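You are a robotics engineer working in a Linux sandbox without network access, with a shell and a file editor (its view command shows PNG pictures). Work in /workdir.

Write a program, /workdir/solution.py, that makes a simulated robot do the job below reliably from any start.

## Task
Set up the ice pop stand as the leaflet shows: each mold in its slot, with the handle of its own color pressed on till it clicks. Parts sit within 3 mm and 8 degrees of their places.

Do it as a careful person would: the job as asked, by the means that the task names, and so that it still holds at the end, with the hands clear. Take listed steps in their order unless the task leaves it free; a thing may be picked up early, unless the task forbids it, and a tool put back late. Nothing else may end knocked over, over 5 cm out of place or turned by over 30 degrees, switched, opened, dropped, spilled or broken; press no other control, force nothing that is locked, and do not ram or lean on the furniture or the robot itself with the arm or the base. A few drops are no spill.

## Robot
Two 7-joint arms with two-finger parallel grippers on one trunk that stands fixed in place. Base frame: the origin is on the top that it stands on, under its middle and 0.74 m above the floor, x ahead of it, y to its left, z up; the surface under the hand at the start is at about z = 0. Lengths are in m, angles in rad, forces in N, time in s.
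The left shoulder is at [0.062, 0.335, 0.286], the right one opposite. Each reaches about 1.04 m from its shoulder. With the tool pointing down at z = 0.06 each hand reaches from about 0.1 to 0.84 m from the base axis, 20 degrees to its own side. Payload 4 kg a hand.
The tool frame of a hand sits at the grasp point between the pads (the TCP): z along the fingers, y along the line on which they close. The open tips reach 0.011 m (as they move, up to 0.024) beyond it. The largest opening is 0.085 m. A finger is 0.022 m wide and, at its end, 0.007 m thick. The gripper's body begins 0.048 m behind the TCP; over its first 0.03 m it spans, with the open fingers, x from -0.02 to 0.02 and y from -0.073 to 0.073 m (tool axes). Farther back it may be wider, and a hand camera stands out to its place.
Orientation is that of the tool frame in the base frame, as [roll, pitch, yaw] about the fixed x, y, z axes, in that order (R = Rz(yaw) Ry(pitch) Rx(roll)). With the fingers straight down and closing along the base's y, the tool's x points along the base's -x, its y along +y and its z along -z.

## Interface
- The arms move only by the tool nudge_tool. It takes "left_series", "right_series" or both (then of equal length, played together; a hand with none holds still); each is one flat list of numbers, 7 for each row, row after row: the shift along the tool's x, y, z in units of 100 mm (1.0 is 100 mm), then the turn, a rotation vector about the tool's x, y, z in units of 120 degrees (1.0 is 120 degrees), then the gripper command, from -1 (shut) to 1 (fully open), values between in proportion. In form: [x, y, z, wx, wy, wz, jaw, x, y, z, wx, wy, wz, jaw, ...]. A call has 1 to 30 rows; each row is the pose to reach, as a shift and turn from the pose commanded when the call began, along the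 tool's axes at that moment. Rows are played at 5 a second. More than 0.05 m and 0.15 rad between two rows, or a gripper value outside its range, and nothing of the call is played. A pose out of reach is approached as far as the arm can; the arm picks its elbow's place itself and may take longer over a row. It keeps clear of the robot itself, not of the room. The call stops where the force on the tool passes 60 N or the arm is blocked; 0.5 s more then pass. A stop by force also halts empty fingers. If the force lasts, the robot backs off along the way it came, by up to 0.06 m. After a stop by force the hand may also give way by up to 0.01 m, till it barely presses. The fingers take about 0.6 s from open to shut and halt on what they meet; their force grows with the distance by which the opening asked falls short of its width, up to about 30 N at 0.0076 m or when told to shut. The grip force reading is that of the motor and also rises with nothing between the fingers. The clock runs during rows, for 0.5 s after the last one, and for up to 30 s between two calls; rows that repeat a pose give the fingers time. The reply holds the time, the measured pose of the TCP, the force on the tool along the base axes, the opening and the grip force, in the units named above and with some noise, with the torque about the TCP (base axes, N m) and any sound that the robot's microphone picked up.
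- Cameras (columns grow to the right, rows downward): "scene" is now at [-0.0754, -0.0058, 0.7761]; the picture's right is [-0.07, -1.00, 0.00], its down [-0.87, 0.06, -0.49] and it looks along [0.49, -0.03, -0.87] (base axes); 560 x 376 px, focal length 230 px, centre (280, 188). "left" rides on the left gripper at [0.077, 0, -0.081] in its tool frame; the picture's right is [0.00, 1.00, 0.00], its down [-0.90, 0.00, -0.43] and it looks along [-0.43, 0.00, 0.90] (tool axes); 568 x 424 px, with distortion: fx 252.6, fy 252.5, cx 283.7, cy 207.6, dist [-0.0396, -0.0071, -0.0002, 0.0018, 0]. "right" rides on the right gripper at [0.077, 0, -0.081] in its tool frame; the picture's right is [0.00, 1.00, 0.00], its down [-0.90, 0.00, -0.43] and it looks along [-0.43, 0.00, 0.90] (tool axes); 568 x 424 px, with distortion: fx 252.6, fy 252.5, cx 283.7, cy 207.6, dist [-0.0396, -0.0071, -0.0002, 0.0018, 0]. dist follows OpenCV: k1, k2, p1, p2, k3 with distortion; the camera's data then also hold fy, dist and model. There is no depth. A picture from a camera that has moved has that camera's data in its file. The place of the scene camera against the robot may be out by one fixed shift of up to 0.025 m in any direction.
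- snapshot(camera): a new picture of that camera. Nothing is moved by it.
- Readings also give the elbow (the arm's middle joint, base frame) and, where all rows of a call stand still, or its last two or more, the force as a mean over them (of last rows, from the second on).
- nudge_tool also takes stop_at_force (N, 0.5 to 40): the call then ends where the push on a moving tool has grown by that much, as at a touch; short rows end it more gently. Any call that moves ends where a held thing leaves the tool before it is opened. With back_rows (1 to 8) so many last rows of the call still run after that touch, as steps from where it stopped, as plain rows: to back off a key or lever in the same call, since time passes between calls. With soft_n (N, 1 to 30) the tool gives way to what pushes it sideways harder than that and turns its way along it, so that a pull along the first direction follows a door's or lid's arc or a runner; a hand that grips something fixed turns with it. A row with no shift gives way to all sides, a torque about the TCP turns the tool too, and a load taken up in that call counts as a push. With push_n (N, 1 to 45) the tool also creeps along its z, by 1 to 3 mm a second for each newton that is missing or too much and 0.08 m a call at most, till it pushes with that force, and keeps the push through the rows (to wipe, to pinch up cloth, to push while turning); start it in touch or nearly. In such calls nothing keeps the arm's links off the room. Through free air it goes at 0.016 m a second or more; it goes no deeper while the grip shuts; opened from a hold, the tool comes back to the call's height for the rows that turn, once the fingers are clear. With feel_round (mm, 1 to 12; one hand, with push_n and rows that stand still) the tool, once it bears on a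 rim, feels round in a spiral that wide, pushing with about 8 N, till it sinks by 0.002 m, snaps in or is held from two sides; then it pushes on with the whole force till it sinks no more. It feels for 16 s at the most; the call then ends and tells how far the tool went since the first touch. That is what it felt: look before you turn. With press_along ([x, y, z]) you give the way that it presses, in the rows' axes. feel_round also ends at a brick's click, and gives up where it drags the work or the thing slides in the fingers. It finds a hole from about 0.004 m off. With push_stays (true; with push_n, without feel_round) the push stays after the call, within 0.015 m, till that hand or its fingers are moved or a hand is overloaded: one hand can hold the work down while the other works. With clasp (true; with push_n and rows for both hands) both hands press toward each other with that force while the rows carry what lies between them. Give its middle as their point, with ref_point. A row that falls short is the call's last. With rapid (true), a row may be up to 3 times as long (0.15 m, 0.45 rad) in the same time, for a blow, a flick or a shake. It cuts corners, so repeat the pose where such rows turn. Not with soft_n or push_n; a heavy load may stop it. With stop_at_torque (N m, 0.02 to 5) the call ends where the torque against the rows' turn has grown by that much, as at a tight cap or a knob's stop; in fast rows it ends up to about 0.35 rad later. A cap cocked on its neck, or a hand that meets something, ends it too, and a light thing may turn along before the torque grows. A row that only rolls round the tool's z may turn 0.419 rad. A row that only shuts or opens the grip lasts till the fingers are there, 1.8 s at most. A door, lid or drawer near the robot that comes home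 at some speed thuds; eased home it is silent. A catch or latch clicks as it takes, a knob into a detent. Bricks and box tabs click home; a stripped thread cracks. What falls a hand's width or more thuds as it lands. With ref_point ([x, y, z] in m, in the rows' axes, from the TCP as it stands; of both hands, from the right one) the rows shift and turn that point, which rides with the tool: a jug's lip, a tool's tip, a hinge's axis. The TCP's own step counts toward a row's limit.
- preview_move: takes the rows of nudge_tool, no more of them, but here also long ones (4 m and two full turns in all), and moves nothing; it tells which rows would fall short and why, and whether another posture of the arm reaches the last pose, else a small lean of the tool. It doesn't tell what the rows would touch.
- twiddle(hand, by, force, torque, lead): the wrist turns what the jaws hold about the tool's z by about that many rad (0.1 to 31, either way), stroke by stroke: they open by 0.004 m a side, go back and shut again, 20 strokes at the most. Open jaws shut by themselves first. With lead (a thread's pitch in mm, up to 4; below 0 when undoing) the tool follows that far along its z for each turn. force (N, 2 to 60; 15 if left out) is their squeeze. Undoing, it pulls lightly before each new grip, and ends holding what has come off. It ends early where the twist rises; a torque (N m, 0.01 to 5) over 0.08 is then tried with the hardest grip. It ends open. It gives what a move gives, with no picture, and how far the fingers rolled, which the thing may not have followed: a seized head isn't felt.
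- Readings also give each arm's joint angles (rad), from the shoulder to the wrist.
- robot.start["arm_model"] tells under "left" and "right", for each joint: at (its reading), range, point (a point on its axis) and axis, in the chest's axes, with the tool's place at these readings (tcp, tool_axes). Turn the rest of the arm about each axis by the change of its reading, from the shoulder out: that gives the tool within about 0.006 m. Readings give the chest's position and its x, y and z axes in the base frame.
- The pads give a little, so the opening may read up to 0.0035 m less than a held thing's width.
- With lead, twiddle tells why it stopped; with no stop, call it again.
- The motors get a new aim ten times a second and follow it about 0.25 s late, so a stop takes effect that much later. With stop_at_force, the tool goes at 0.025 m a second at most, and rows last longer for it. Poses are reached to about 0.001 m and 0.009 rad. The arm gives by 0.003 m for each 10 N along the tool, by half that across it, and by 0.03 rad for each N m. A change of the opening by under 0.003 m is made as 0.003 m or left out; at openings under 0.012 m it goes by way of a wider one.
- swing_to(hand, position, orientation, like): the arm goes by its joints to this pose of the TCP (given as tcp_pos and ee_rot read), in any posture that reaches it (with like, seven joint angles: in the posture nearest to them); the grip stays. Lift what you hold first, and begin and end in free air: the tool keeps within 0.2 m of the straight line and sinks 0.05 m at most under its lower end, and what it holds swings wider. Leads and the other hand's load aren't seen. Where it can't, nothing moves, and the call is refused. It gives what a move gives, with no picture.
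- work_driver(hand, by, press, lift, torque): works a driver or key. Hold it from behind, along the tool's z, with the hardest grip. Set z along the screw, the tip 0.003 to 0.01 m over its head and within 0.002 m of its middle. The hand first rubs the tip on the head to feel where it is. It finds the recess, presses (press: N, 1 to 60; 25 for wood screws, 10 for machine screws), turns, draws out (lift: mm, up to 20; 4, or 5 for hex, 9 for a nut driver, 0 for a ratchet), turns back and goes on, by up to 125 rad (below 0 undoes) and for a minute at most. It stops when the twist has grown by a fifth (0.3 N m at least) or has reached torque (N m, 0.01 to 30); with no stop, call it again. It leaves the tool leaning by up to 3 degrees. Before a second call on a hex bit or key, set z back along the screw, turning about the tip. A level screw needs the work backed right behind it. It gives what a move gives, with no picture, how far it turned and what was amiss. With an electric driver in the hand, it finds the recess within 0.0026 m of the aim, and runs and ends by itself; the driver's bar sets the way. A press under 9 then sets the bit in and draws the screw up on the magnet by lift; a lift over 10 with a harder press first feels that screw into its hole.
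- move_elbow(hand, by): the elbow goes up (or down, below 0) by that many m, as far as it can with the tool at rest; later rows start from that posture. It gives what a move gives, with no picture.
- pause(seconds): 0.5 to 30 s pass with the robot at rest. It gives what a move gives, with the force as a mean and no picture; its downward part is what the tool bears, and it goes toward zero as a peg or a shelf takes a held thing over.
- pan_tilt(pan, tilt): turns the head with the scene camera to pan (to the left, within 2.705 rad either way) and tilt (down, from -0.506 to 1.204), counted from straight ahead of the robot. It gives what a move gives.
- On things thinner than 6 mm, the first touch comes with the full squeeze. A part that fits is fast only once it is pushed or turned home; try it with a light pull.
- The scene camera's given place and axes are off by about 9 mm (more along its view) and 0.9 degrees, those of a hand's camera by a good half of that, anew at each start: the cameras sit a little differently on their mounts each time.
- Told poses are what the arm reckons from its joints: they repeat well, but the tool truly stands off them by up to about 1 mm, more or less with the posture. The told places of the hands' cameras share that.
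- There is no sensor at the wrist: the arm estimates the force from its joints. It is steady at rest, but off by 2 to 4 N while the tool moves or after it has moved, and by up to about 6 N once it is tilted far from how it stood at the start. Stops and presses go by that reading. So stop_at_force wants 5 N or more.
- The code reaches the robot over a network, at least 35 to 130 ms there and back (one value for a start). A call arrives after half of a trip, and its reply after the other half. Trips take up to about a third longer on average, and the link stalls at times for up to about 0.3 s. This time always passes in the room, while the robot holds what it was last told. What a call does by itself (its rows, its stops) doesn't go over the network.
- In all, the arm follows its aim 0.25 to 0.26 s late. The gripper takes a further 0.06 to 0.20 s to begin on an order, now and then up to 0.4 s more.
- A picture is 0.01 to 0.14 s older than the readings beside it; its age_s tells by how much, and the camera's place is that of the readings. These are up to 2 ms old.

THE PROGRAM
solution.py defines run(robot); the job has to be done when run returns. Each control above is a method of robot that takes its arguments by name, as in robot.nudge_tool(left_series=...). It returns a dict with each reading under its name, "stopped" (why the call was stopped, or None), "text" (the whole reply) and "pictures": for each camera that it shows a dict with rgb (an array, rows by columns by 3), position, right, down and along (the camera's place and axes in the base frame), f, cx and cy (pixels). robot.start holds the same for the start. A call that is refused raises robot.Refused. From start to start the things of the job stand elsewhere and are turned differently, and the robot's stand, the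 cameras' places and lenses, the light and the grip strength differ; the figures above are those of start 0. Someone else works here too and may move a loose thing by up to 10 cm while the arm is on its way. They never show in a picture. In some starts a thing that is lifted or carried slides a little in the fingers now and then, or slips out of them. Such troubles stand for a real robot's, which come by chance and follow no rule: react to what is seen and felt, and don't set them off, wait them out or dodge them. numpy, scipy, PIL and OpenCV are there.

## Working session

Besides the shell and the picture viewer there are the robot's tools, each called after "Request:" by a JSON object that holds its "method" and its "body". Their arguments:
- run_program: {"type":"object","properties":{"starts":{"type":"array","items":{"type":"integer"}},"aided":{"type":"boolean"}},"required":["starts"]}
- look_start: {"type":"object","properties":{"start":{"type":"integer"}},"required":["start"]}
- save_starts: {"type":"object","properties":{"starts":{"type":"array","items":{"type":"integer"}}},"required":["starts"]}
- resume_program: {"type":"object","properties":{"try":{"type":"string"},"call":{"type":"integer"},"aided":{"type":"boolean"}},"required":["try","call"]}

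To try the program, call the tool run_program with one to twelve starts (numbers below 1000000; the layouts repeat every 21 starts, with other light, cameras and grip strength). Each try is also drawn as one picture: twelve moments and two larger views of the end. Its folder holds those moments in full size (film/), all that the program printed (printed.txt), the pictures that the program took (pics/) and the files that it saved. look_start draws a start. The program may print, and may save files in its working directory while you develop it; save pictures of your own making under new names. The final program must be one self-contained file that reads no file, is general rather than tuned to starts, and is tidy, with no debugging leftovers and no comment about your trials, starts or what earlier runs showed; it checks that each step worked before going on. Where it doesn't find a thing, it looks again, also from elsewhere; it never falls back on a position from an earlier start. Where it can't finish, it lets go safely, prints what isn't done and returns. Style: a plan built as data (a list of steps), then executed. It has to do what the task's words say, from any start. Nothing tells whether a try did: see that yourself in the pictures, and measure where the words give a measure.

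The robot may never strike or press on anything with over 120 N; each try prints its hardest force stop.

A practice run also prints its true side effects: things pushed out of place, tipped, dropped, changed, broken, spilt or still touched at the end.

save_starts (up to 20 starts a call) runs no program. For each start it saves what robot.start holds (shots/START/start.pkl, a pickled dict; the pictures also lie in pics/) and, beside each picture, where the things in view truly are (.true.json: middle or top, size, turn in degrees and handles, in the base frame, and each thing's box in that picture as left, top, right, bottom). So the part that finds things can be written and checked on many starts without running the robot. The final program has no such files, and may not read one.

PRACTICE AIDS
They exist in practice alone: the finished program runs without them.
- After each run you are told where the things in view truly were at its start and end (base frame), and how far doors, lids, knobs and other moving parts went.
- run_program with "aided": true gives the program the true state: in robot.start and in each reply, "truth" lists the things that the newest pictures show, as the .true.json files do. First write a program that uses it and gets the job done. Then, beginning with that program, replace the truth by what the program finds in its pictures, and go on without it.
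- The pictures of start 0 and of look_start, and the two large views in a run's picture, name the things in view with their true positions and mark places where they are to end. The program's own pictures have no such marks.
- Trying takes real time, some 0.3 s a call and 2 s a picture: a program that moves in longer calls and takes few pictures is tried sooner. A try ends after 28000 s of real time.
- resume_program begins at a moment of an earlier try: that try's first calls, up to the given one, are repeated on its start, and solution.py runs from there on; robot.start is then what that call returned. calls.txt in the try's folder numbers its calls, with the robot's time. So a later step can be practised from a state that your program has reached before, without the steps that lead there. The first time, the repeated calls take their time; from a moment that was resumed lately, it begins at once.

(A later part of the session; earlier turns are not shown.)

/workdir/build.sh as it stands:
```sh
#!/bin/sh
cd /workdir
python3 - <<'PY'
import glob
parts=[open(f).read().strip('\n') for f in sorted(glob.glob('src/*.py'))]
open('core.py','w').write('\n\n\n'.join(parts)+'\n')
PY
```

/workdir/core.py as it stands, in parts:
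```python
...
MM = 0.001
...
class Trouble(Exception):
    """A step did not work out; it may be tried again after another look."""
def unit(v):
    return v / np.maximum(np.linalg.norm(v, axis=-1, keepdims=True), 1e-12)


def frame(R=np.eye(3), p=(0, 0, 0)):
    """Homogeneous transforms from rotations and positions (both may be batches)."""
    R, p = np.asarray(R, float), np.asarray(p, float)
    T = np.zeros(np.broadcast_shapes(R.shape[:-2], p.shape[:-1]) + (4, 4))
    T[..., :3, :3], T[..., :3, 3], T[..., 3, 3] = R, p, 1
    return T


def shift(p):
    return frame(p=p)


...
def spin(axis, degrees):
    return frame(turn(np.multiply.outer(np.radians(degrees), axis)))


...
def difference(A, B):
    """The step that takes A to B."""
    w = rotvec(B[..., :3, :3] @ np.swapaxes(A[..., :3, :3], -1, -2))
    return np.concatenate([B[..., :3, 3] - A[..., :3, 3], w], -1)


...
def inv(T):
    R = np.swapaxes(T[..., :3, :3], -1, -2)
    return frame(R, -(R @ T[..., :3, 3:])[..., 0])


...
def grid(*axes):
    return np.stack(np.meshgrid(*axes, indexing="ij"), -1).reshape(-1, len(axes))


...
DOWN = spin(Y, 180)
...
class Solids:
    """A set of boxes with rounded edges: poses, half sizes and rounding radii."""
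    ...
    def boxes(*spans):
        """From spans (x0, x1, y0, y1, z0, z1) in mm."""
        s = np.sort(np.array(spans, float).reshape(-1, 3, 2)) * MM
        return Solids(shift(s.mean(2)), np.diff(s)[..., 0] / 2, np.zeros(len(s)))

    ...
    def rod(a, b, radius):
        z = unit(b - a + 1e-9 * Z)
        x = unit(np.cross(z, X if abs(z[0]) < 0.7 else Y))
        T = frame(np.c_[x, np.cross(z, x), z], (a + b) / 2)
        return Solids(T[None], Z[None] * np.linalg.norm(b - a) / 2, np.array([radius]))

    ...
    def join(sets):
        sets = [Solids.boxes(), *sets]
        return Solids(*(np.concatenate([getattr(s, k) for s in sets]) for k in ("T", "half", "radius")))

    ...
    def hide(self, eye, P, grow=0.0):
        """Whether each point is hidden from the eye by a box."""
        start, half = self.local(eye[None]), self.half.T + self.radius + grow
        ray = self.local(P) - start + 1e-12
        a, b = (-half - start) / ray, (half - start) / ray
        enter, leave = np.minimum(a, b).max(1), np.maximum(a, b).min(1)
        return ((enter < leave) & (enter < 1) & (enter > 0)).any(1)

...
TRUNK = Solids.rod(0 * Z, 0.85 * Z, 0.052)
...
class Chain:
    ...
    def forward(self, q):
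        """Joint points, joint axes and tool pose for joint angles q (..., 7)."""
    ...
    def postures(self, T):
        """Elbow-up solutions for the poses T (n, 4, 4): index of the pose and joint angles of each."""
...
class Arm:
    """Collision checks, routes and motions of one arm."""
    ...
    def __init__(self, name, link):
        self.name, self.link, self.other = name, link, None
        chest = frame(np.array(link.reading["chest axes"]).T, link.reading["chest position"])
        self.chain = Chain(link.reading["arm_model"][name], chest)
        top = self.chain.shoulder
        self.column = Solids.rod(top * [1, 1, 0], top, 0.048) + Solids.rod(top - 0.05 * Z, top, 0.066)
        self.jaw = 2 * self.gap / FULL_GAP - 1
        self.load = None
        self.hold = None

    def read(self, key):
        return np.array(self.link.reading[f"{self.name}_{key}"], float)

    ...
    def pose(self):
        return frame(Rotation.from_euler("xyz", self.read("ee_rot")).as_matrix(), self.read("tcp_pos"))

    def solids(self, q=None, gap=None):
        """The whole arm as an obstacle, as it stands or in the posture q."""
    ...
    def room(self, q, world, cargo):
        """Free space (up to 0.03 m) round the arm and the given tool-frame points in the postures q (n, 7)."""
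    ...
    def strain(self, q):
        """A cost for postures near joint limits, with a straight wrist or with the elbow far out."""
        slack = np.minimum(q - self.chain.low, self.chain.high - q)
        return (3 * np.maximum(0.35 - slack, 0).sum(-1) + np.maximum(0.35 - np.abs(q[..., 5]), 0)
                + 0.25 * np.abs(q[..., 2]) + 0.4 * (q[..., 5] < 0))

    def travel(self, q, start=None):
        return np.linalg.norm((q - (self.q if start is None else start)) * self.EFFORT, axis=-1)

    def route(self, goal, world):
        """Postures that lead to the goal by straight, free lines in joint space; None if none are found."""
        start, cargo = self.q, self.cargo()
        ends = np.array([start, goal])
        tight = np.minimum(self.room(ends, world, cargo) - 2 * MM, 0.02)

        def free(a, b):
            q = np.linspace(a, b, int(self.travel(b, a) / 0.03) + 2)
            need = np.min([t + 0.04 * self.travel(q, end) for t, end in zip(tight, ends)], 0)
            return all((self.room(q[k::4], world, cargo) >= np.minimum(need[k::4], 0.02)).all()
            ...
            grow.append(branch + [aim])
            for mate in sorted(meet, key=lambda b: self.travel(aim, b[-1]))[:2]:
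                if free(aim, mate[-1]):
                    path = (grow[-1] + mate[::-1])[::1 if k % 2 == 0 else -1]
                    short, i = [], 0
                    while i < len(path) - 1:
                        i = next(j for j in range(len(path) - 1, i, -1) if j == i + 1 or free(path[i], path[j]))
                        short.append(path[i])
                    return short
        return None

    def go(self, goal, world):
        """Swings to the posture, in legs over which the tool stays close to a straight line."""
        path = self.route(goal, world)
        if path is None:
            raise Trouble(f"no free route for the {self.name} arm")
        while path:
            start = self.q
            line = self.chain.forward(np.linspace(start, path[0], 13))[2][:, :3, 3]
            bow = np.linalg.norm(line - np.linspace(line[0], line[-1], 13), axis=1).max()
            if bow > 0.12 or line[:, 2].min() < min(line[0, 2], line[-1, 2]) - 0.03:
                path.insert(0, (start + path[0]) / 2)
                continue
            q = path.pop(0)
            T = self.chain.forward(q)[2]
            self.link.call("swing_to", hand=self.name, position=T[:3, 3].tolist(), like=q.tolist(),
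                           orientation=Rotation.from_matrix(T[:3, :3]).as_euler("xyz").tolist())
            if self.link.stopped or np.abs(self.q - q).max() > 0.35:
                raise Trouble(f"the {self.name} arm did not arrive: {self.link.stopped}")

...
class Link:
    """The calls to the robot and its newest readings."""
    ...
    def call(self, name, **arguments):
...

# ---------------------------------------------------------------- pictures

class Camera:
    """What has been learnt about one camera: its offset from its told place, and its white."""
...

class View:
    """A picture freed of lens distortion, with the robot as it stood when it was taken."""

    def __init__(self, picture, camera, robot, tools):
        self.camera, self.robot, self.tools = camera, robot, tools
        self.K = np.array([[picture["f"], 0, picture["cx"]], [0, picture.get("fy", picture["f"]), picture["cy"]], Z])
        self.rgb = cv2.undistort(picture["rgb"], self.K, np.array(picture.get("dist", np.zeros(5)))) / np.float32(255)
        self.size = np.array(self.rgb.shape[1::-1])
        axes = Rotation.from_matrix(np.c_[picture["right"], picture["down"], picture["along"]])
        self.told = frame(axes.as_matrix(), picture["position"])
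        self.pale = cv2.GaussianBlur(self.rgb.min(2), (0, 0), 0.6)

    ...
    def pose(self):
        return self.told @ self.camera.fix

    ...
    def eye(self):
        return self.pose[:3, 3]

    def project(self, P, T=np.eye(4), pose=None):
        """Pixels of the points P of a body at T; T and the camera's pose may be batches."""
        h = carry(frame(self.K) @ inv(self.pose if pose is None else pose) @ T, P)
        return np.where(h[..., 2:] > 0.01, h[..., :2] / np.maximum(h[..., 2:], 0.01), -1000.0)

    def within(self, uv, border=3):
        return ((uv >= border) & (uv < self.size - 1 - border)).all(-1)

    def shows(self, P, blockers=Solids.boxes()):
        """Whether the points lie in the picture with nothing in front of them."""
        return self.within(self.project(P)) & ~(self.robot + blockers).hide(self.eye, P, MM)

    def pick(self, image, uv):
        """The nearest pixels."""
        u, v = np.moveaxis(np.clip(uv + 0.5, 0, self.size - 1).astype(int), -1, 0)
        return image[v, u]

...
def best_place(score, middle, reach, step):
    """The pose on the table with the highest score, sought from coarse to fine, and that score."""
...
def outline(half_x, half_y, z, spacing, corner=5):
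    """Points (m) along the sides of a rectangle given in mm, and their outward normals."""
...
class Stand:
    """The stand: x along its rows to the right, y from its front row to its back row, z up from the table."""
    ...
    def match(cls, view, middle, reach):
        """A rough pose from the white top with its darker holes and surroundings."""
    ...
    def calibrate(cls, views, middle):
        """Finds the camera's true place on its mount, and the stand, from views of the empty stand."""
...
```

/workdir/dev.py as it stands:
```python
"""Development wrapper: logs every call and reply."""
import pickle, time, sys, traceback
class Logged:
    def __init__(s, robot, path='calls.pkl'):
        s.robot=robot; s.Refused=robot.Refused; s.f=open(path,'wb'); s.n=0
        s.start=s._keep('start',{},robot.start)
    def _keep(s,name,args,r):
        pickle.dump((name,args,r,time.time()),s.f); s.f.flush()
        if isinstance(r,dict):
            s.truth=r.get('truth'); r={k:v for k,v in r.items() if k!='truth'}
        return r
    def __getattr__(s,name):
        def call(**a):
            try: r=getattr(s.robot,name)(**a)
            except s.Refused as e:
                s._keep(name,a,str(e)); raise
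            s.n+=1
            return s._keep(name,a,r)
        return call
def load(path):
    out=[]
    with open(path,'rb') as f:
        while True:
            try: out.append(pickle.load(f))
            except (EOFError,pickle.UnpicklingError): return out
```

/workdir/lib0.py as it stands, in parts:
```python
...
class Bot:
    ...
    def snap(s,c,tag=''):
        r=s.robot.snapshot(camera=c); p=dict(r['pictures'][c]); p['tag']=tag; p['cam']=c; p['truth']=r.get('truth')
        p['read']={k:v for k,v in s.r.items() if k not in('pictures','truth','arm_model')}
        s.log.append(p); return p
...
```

```bash
cd /workdir; python3 - <<'E'
s=open('src/d_arm.py').read()
s=s.replace('''        self.column = Solids.rod(top * [1, 1, 0], top, 0.048) + Solids.rod(top - 0.05 * Z, top, 0.066)
''','''        self.column = Solids.rod(top * [1, 1, 0], top, 0.048) + Solids.rod(top - 0.05 * Z, top, 0.066)
        self.camera = Camera(name)
        self.mount = inv(self.pose) @ told_pose(link.reading["pictures"][name])
''')
s=s.replace('''    def route(self, goal, world):''','''    def choices(self, poses, costs, world, need=0.015):
        """Free postures for the poses, cheapest first, each with the index of its pose."""
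        index, q = self.chain.postures(poses)
        order = np.argsort(costs[index] + self.strain(q) + 0.5 * self.travel(q))
        cargo = self.cargo()
        for some in np.array_split(order, len(order) // 40 + 1) if len(order) else ():
            for k in some[self.room(q[some], world, cargo) > need]:
                yield index[k], q[k]

    def route(self, goal, world):''')
s=s.replace('''        """Postures that lead to the goal by straight, free lines in joint space; None if none are found."""''','''        """Postures that lead to the goal by straight, free lines in joint space."""''')
s=s.replace('''                    return short
        return None
''','''                    return short
        raise Trouble(f"no free route for the {self.name} arm")
''')
s=s.replace('''        if path is None:
            raise Trouble(f"no free route for the {self.name} arm")
''','')
s=s.replace('''            T = self.chain.forward(q)[2]
            self.link.call("swing_to"''','''            points, _, T = self.chain.forward(q)
            self.link.call("swing_to"''')
s=s.replace('''if self.link.stopped or np.abs(self.q - q).max() > 0.35:''','''if self.link.stopped or np.linalg.norm(self.chain.forward(self.q)[0] - points, axis=1).max() > 0.06:''')
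s=s.replace('''        while path:
            start = self.q
''','''        while path and self.travel(path[-1]) > 0.002:
            start = self.q
''')
open('src/d_arm.py','w').write(s)
s=open('src/e_view.py').read()
s=s.replace('''        axes = Rotation.from_matrix(np.c_[picture["right"], picture["down"], picture["along"]])
        self.told = frame(axes.as_matrix(), picture["position"])
''','''        self.told = told_pose(picture)
''')
s=s.replace('''class View:''','''def told_pose(picture):
    axes = Rotation.from_matrix(np.c_[picture["right"], picture["down"], picture["along"]])
    return frame(axes.as_matrix(), picture["position"])


class View:''')
open('src/e_view.py','w').write(s)
E
cat > src/g_fixtures.py <<'E'
# ---------------------------------------------------------------- table, trays and leaflet

def match_table(view):
    """The pose of the wooden top, which is more strongly tinted than all round it."""
    points, outward = outline(550, 380, 0, 30)
    tint = cv2.GaussianBlur(1 - view.rgb.min(2) / (view.rgb.max(2) + 0.02), (0, 0), 1.0)

    def score(T):
        pairs = [[view.project(points + s * d * outward, T) for s in (-1, 1)] for d in (0.012, 0.03)]
        steps = [(view.pick(tint, inner) - view.pick(tint, outer)) * view.within(outer) for inner, outer in pairs]
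        return np.clip(steps, -0.2, 0.2).mean((0, 2)) / 0.2

    return best_place(score, (0.33, 0, 0), (0.12, 0.2, 4), (0.01, 0.01, 2))
E
cat > src/k_crew.py <<'E'
# ---------------------------------------------------------------- moving and looking

class Crew:
    """The two arms and the cameras: moves that keep clear of everything, and looks at a spot."""

    def __init__(self, robot, bench):
        self.link, self.bench = Link(robot), bench
        self.left, self.right = self.arms = [Arm(name, self.link) for name in ("left", "right")]
        self.left.other, self.right.other = self.right, self.left
        self.head = Camera("scene")

    def snapshot(self, camera):
        picture = self.link.call("snapshot", camera=camera.name)["pictures"][camera.name]
        robot = Solids.join([TRUNK] * (camera is not self.head) + [arm.solids() for arm in self.arms])
        return View(picture, camera, robot, {arm.name: arm.pose for arm in self.arms})

    def standing(self, arm):
        """What of the other arm cannot be moved out of this arm's way."""
        other = arm.other
        stump = Solids.rod(other.chain.shoulder, other.chain.shoulder + 0.15 * Z, 0.055)
        return other.column + stump if other.load is None else other.solids()

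    def move(self, arm, goal, later=(), keep_free=Solids.boxes(), world=None):
        """Swings to a posture, once the idle arm is clear of the way there and of the later postures."""
        world = self.bench.airspace() if world is None else world
        other = arm.other
        if other.load is None:
            knots = [arm.q] + arm.route(goal, world + self.standing(arm))
            way = [q for a, b in zip(knots, knots[1:]) for q in np.linspace(a, b, int(arm.travel(b, a) / 0.2) + 2)[1:]]
            sweep = Solids.join([arm.solids(q) for q in [*way, *later]] + [keep_free])
            if other.room(other.q[None], sweep, other.cargo())[0] < 0.029:
                self.make_way(other, sweep)
        arm.go(goal, world + other.solids())

    def make_way(self, arm, sweep):
        """Takes an idle arm to a resting place outside the swept space."""
        side = np.sign(arm.chain.shoulder[1])
        x, y, z, yaw = grid([0.1, 0.22, 0.34, 0.46], [0.2, 0.32, 0.42, 0.52, 0.62], [0.3, 0.4], np.arange(0, 360, 45)).T
        poses = shift(np.c_[x, side * y, z]) @ spin(Z, yaw) @ DOWN
        world = self.bench.airspace() + arm.other.solids()
        costs = 2 * np.abs(y - 0.45) + 2 * np.abs(x - 0.25)
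        for space in (world + sweep, world):
            for _, q in islice(arm.choices(poses, costs, space, 0.029), 3):
                with suppress(Trouble):
                    return arm.go(q, world)

    def look(self, arm, target, distance, unlike=(), size=0.05, twist=0.0):
        """A view of the target from a direction (and with `twist`, a roll) unlike those of the given views."""
        tilt, around, roll = grid([4, 16, 28, 40, 52], np.arange(0, 360, 30), np.arange(0, 360, 30)).T
        aim = shift(target) @ spin(Z, around) @ spin(Y, tilt) @ spin(Z, roll - around) @ DOWN
        eyes = aim @ shift(-distance * Z) @ spin(X, -8)
        poses = eyes @ inv(arm.mount)
        costs = (tilt / 50) ** 2 + 0.8 * (1 + poses[:, 2, 2])
        for view in unlike:
            angle = np.degrees(np.arccos(np.clip(-aim[:, :3, 2] @ unit(view.eye - target), -1, 1)))
            rolled = np.degrees(np.arccos(np.clip(eyes[:, :3, 0] @ view.pose[:3, 0], -1, 1)))
            costs += 4 * np.maximum(1 - angle / 32, 0) + twist * np.maximum(1 - rolled / 65, 0)
        blockers = self.bench.blockers(target) + self.standing(arm) + arm.column
        cloud = target + size * grid([-1, 0, 1], [-1, 0, 1], [0])
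        costs += np.repeat([3 * blockers.hide(eye, cloud).mean() for eye in eyes[::12, :3, 3]], 12)
        for k, q in islice(arm.choices(poses, costs, self.bench.airspace() + self.standing(arm)), 4):
            with suppress(Trouble):
                self.move(arm, q, keep_free=Solids.rod(eyes[k, :3, 3], target, size))
                return self.snapshot(arm.camera)
        raise Trouble(f"the {arm.name} hand cannot look at {target.round(2)}")

    def looks(self, arm, target, distance, count, unlike=(), **options):
        views = []
        for _ in range(count):
            views.append(self.look(arm, target, distance, [*unlike, *views], **options))
        return views
E
cat > src/_head.py <<'E'
"""Sets up the ice pop stand as its leaflet shows."""

from contextlib import suppress
from itertools import islice

import cv2
import numpy as np
from scipy import ndimage
from scipy.spatial.transform import Rotation
E
./build.sh
cat > solution.py <<'E'
import sys,time,pickle; sys.path.insert(0,'/workdir')
from core import *
from dev import Logged
np.set_printoptions(precision=3,suppress=True,linewidth=160)
class Bench:
    def airspace(s):
        x,y=s.table[:2,3]/MM
        return TRUNK+Solids.rod(np.array([-.05,0,.78]),np.array([-.05,0,.8]),.11)+Solids.boxes((-400,1200,-1200,1200,840,1000),(x+385,1200,-1200,1200,-100,1000),(-400,1200,y-580,-1200,-100,1000),(-100,800,-900,900,-100,110),(470,700,y-290,y+290,0,150),(530,640,y-290,y+290,0,275))
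    def blockers(s,t):
        x,y=s.table[:2,3]/MM
        return TRUNK+Solids.boxes((500,700,y-290,y+290,0,150),(560,640,y-290,y+290,0,275))
def run(robot):
    robot=Logged(robot); truth=robot.truth
    b=Bench(); c=Crew(robot,b); out={'truth':truth,'views':[]}
    def keep(tag,V):
        out['views']+=[(tag,v) for v in V]; return V
    v=keep('scene',[c.snapshot(c.head)])[0]; S,sc=Stand.match(v,(0.33,0),(0.16,0.32)); b.table,_=match_table(v)
    S0=S
    for arm in c.arms:
        t=time.process_time()
        V=keep('cal',c.looks(arm,S[:3,3]+0.048*Z,0.22,4,size=0.08,twist=3))
        S,ag=Stand.calibrate(V,S[:2,3]); print(arm.name,difference(np.eye(4),arm.camera.fix)*[1e3,1e3,1e3,57,57,57],S[:2,3]*1000,round(np.degrees(np.arctan2(S[1,1],S[0,1])),2),ag,arm.camera.white,c.link.reading['clock'],round(time.process_time()-t,1))
        out['stand']=S; out['table']=b.table
        if arm is c.left: b.table=shift(S[:3,3]-S0[:3,3])@b.table
        side=1 if arm is c.left else -1
        try:
            keep('survey',c.looks(arm,np.array([0.3,S[1,3]+side*0.3,0.03]),0.3,3,size=0.1))
            name='ice pop mold' if side==1 else 'ice pop handle'
            things=[t for t in truth if t['name']==name]
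            for k in (1,2):
                if k<len(things): keep('near',c.looks(arm,np.array(things[k]['centre']),0.23,2))
        except Trouble as e: print('TROUBLE',e)
        print(c.link.reading['clock'],round(time.process_time()-t,1))
    c.make_way(c.right,Solids.boxes()); c.make_way(c.left,Solids.boxes())
    keep('scene',[c.snapshot(c.head)])
    for _,v in out['views']: v.rgb=(v.rgb*255+.5).astype(np.uint8); v.pale=None
    pickle.dump(out,open('data.pkl','wb'))
E
python3 - <<'E'
import pickle
L=pickle.load(open('/workdir/runs/004_start0/log.pkl','rb')); print(type(L[0]['truth'])); print(str(L[0]['truth'])[:300])
E
```

```text
<class 'list'>
[{'name': 'ice pop mold', 'centre': [0.372, 0.31, 0.045], 'size': [0.046, 0.026, 0.082], 'yaw': -90.0, 'tilt': 0, 'foot_top_z': [0.004, 0.086]}, {'name': 'ice pop mold', 'centre': [0.338, 0.145, 0.045], 'size': [0.046, 0.026, 0.082], 'yaw': 111.0, 'tilt': 0, 'foot_top_z': [0.004, 0.086]}, {'name': '
```

Request:
{"method": "run_program", "body": {"starts": [1,14], "aided": true}}

```text
start 1: the program ran to its end; ended at 140 s after 54 calls; force stops 0; side effects: none; picture: runs/008_start1/film.png
truly, at the start (base frame, m): ice pop mold middle [0.372, 0.46, 0.045], turned -90.0 degrees; ice pop mold middle [0.288, 0.46, 0.045], turned -90.0 degrees; ice pop mold middle [0.372, 0.284, 0.045], turned -90.0 degrees; ice pop mold middle [0.178, 0.313, 0.041], turned 155.0 degrees; ice pop mold middle [0.339, 0.353, 0.045], turned -88.0 degrees; ice pop handle middle [0.379, -0.216, 0.055], turned -88.0 degrees; ice pop handle middle [0.268, -0.361, 0.019], turned 1.0 degrees; ice pop handle middle [0.294, -0.265, 0.022], turned -137.0 degrees; ice pop handle middle [0.391, -0.335, 0.023],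 turned 164.0 degrees; ice pop handle middle [0.329, -0.107, 0.023], turned -12.0 degrees; ice pop handle middle [0.132, -0.134, 0.019], turned 41.0 degrees; leaflet middle [0.577, 0.137, 0.133], turned -81.0 degrees; parts tray middle [0.337, -0.217, 0.018], turned -88.0 degrees; parts tray middle [0.33, 0.372, 0.007], turned -90.0 degrees; ice pop stand middle [0.315, 0.087, 0.024], turned -90.0 degrees
truly, at the end (base frame, m): ice pop mold middle [0.372, 0.46, 0.045], turned -90.0 degrees; ice pop mold middle [0.288, 0.46, 0.045], turned -90.0 degrees; ice pop mold middle [0.372, 0.284, 0.045], turned -90.0 degrees; ice pop mold middle [0.178, 0.313, 0.041], turned 155.0 degrees; ice pop mold middle [0.339, 0.353, 0.045], turned -88.0 degrees; ice pop handle middle [0.379, -0.216, 0.055], turned -88.0 degrees; ice pop handle middle [0.268, -0.361, 0.019], turned 1.0 degrees; ice pop handle middle [0.294, -0.265, 0.022], turned -137.0 degrees; ice pop handle middle [0.391, -0.335, 0.023], turned 164.0 degrees; ice pop handle middle [0.329, -0.107, 0.023], turned -12.0 degrees; ice pop handle middle [0.132, -0.134, 0.019], turned 41.0 degrees; parts tray middle [0.33, 0.372, 0.007], turned -90.0 degrees; parts tray middle [0.337, -0.217, 0.018], turned -88.0 degrees; leaflet middle [0.577, 0.137, 0.133], turned -81.0 degrees; ice pop stand middle [0.315, 0.087, 0.024], turned -90.0 degrees
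left [  2.505   0.172 -17.885  -0.323   0.195   0.282] [315.335  87.367] -0.32 [0.958 0.972 0.972 0.971] [0.808 0.804 0.765] 19.5 1.2
53.5 2.3
right [ 3.194  5.309 -3.269  0.046  0.3    0.07 ] [314.43  87.02] 0.31 [0.966 0.972 0.958 0.971] [0.906 0.847 0.78 ] 92.5 1.3
136.5 2.4

start 14: the program ran to its end; ended at 139 s after 53 calls; force stops 0; side effects: none; picture: runs/008_start14/film.png
truly, at the start (base frame, m): ice pop mold middle [0.383, 0.274, 0.045], turned -93.0 degrees; ice pop mold middle [0.19, 0.163, 0.041], turned 108.0 degrees; ice pop mold middle [0.331, 0.195, 0.045], turned -166.0 degrees; ice pop mold middle [0.265, 0.124, 0.045], turned -99.0 degrees; ice pop mold middle [0.122, 0.259, 0.041], turned -61.0 degrees; ice pop mold middle [0.328, 0.087, 0.045], turned 83.0 degrees; ice pop handle middle [0.351, -0.378, 0.023], turned -87.0 degrees; ice pop handle middle [0.261, -0.462, 0.027], turned 177.0 degrees; ice pop handle middle [0.257, -0.56, 0.019], turned -25.0 degrees; ice pop handle middle [0.392, -0.446, 0.023], turned -134.0 degrees; ice pop handle middle [0.351, -0.293, 0.023], turned -67.0 degrees; ice pop handle middle [0.225, -0.394, 0.017], turned 76.0 degrees; leaflet middle [0.575, -0.138, 0.133], turned -90.0 degrees; parts tray middle [0.333, -0.394, 0.018], turned -88.0 degrees; ice pop stand middle [0.315, -0.113, 0.024], turned -90.0 degrees; parts tray middle [0.336, 0.189, 0.007], turned -93.0 degrees
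truly, at the end (base frame, m): ice pop mold middle [0.383, 0.274, 0.045], turned -93.0 degrees; ice pop mold middle [0.19, 0.163, 0.041], turned 108.0 degrees; ice pop mold middle [0.331, 0.195, 0.045], turned -166.0 degrees; ice pop mold middle [0.265, 0.124, 0.045], turned -99.0 degrees; ice pop mold middle [0.122, 0.259, 0.041], turned -61.0 degrees; ice pop mold middle [0.328, 0.087, 0.045], turned 83.0 degrees; ice pop handle middle [0.351, -0.378, 0.023], turned -87.0 degrees; ice pop handle middle [0.261, -0.462, 0.027], turned 177.0 degrees; ice pop handle middle [0.257, -0.56, 0.019], turned -25.0 degrees; ice pop handle middle [0.392, -0.446, 0.023], turned -134.0 degrees; ice pop handle middle [0.351, -0.293, 0.023], turned -67.0 degrees; ice pop handle middle [0.225, -0.394, 0.017], turned 76.0 degrees; parts tray middle [0.333, -0.394, 0.018], turned -88.0 degrees; parts tray middle [0.336, 0.189, 0.007], turned -93.0 degrees; ice pop stand middle [0.315, -0.113, 0.024], turned -90.0 degrees
left [-2.554 -2.769  2.359 -0.124 -0.568 -0.221] [ 315.357 -113.334] -0.11 [0.821 0.814 0.794 0.909] [1. 1. 1.] 27.7 1.1
68.3 2.2
right [-4.714  0.488 -0.597  0.488 -0.24  -0.166] [ 314.743 -113.193] 0.37 [0.972 0.947 0.941 0.955] [0.773 0.71  0.62 ] 96.2 1.3
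135.4 2.4
```

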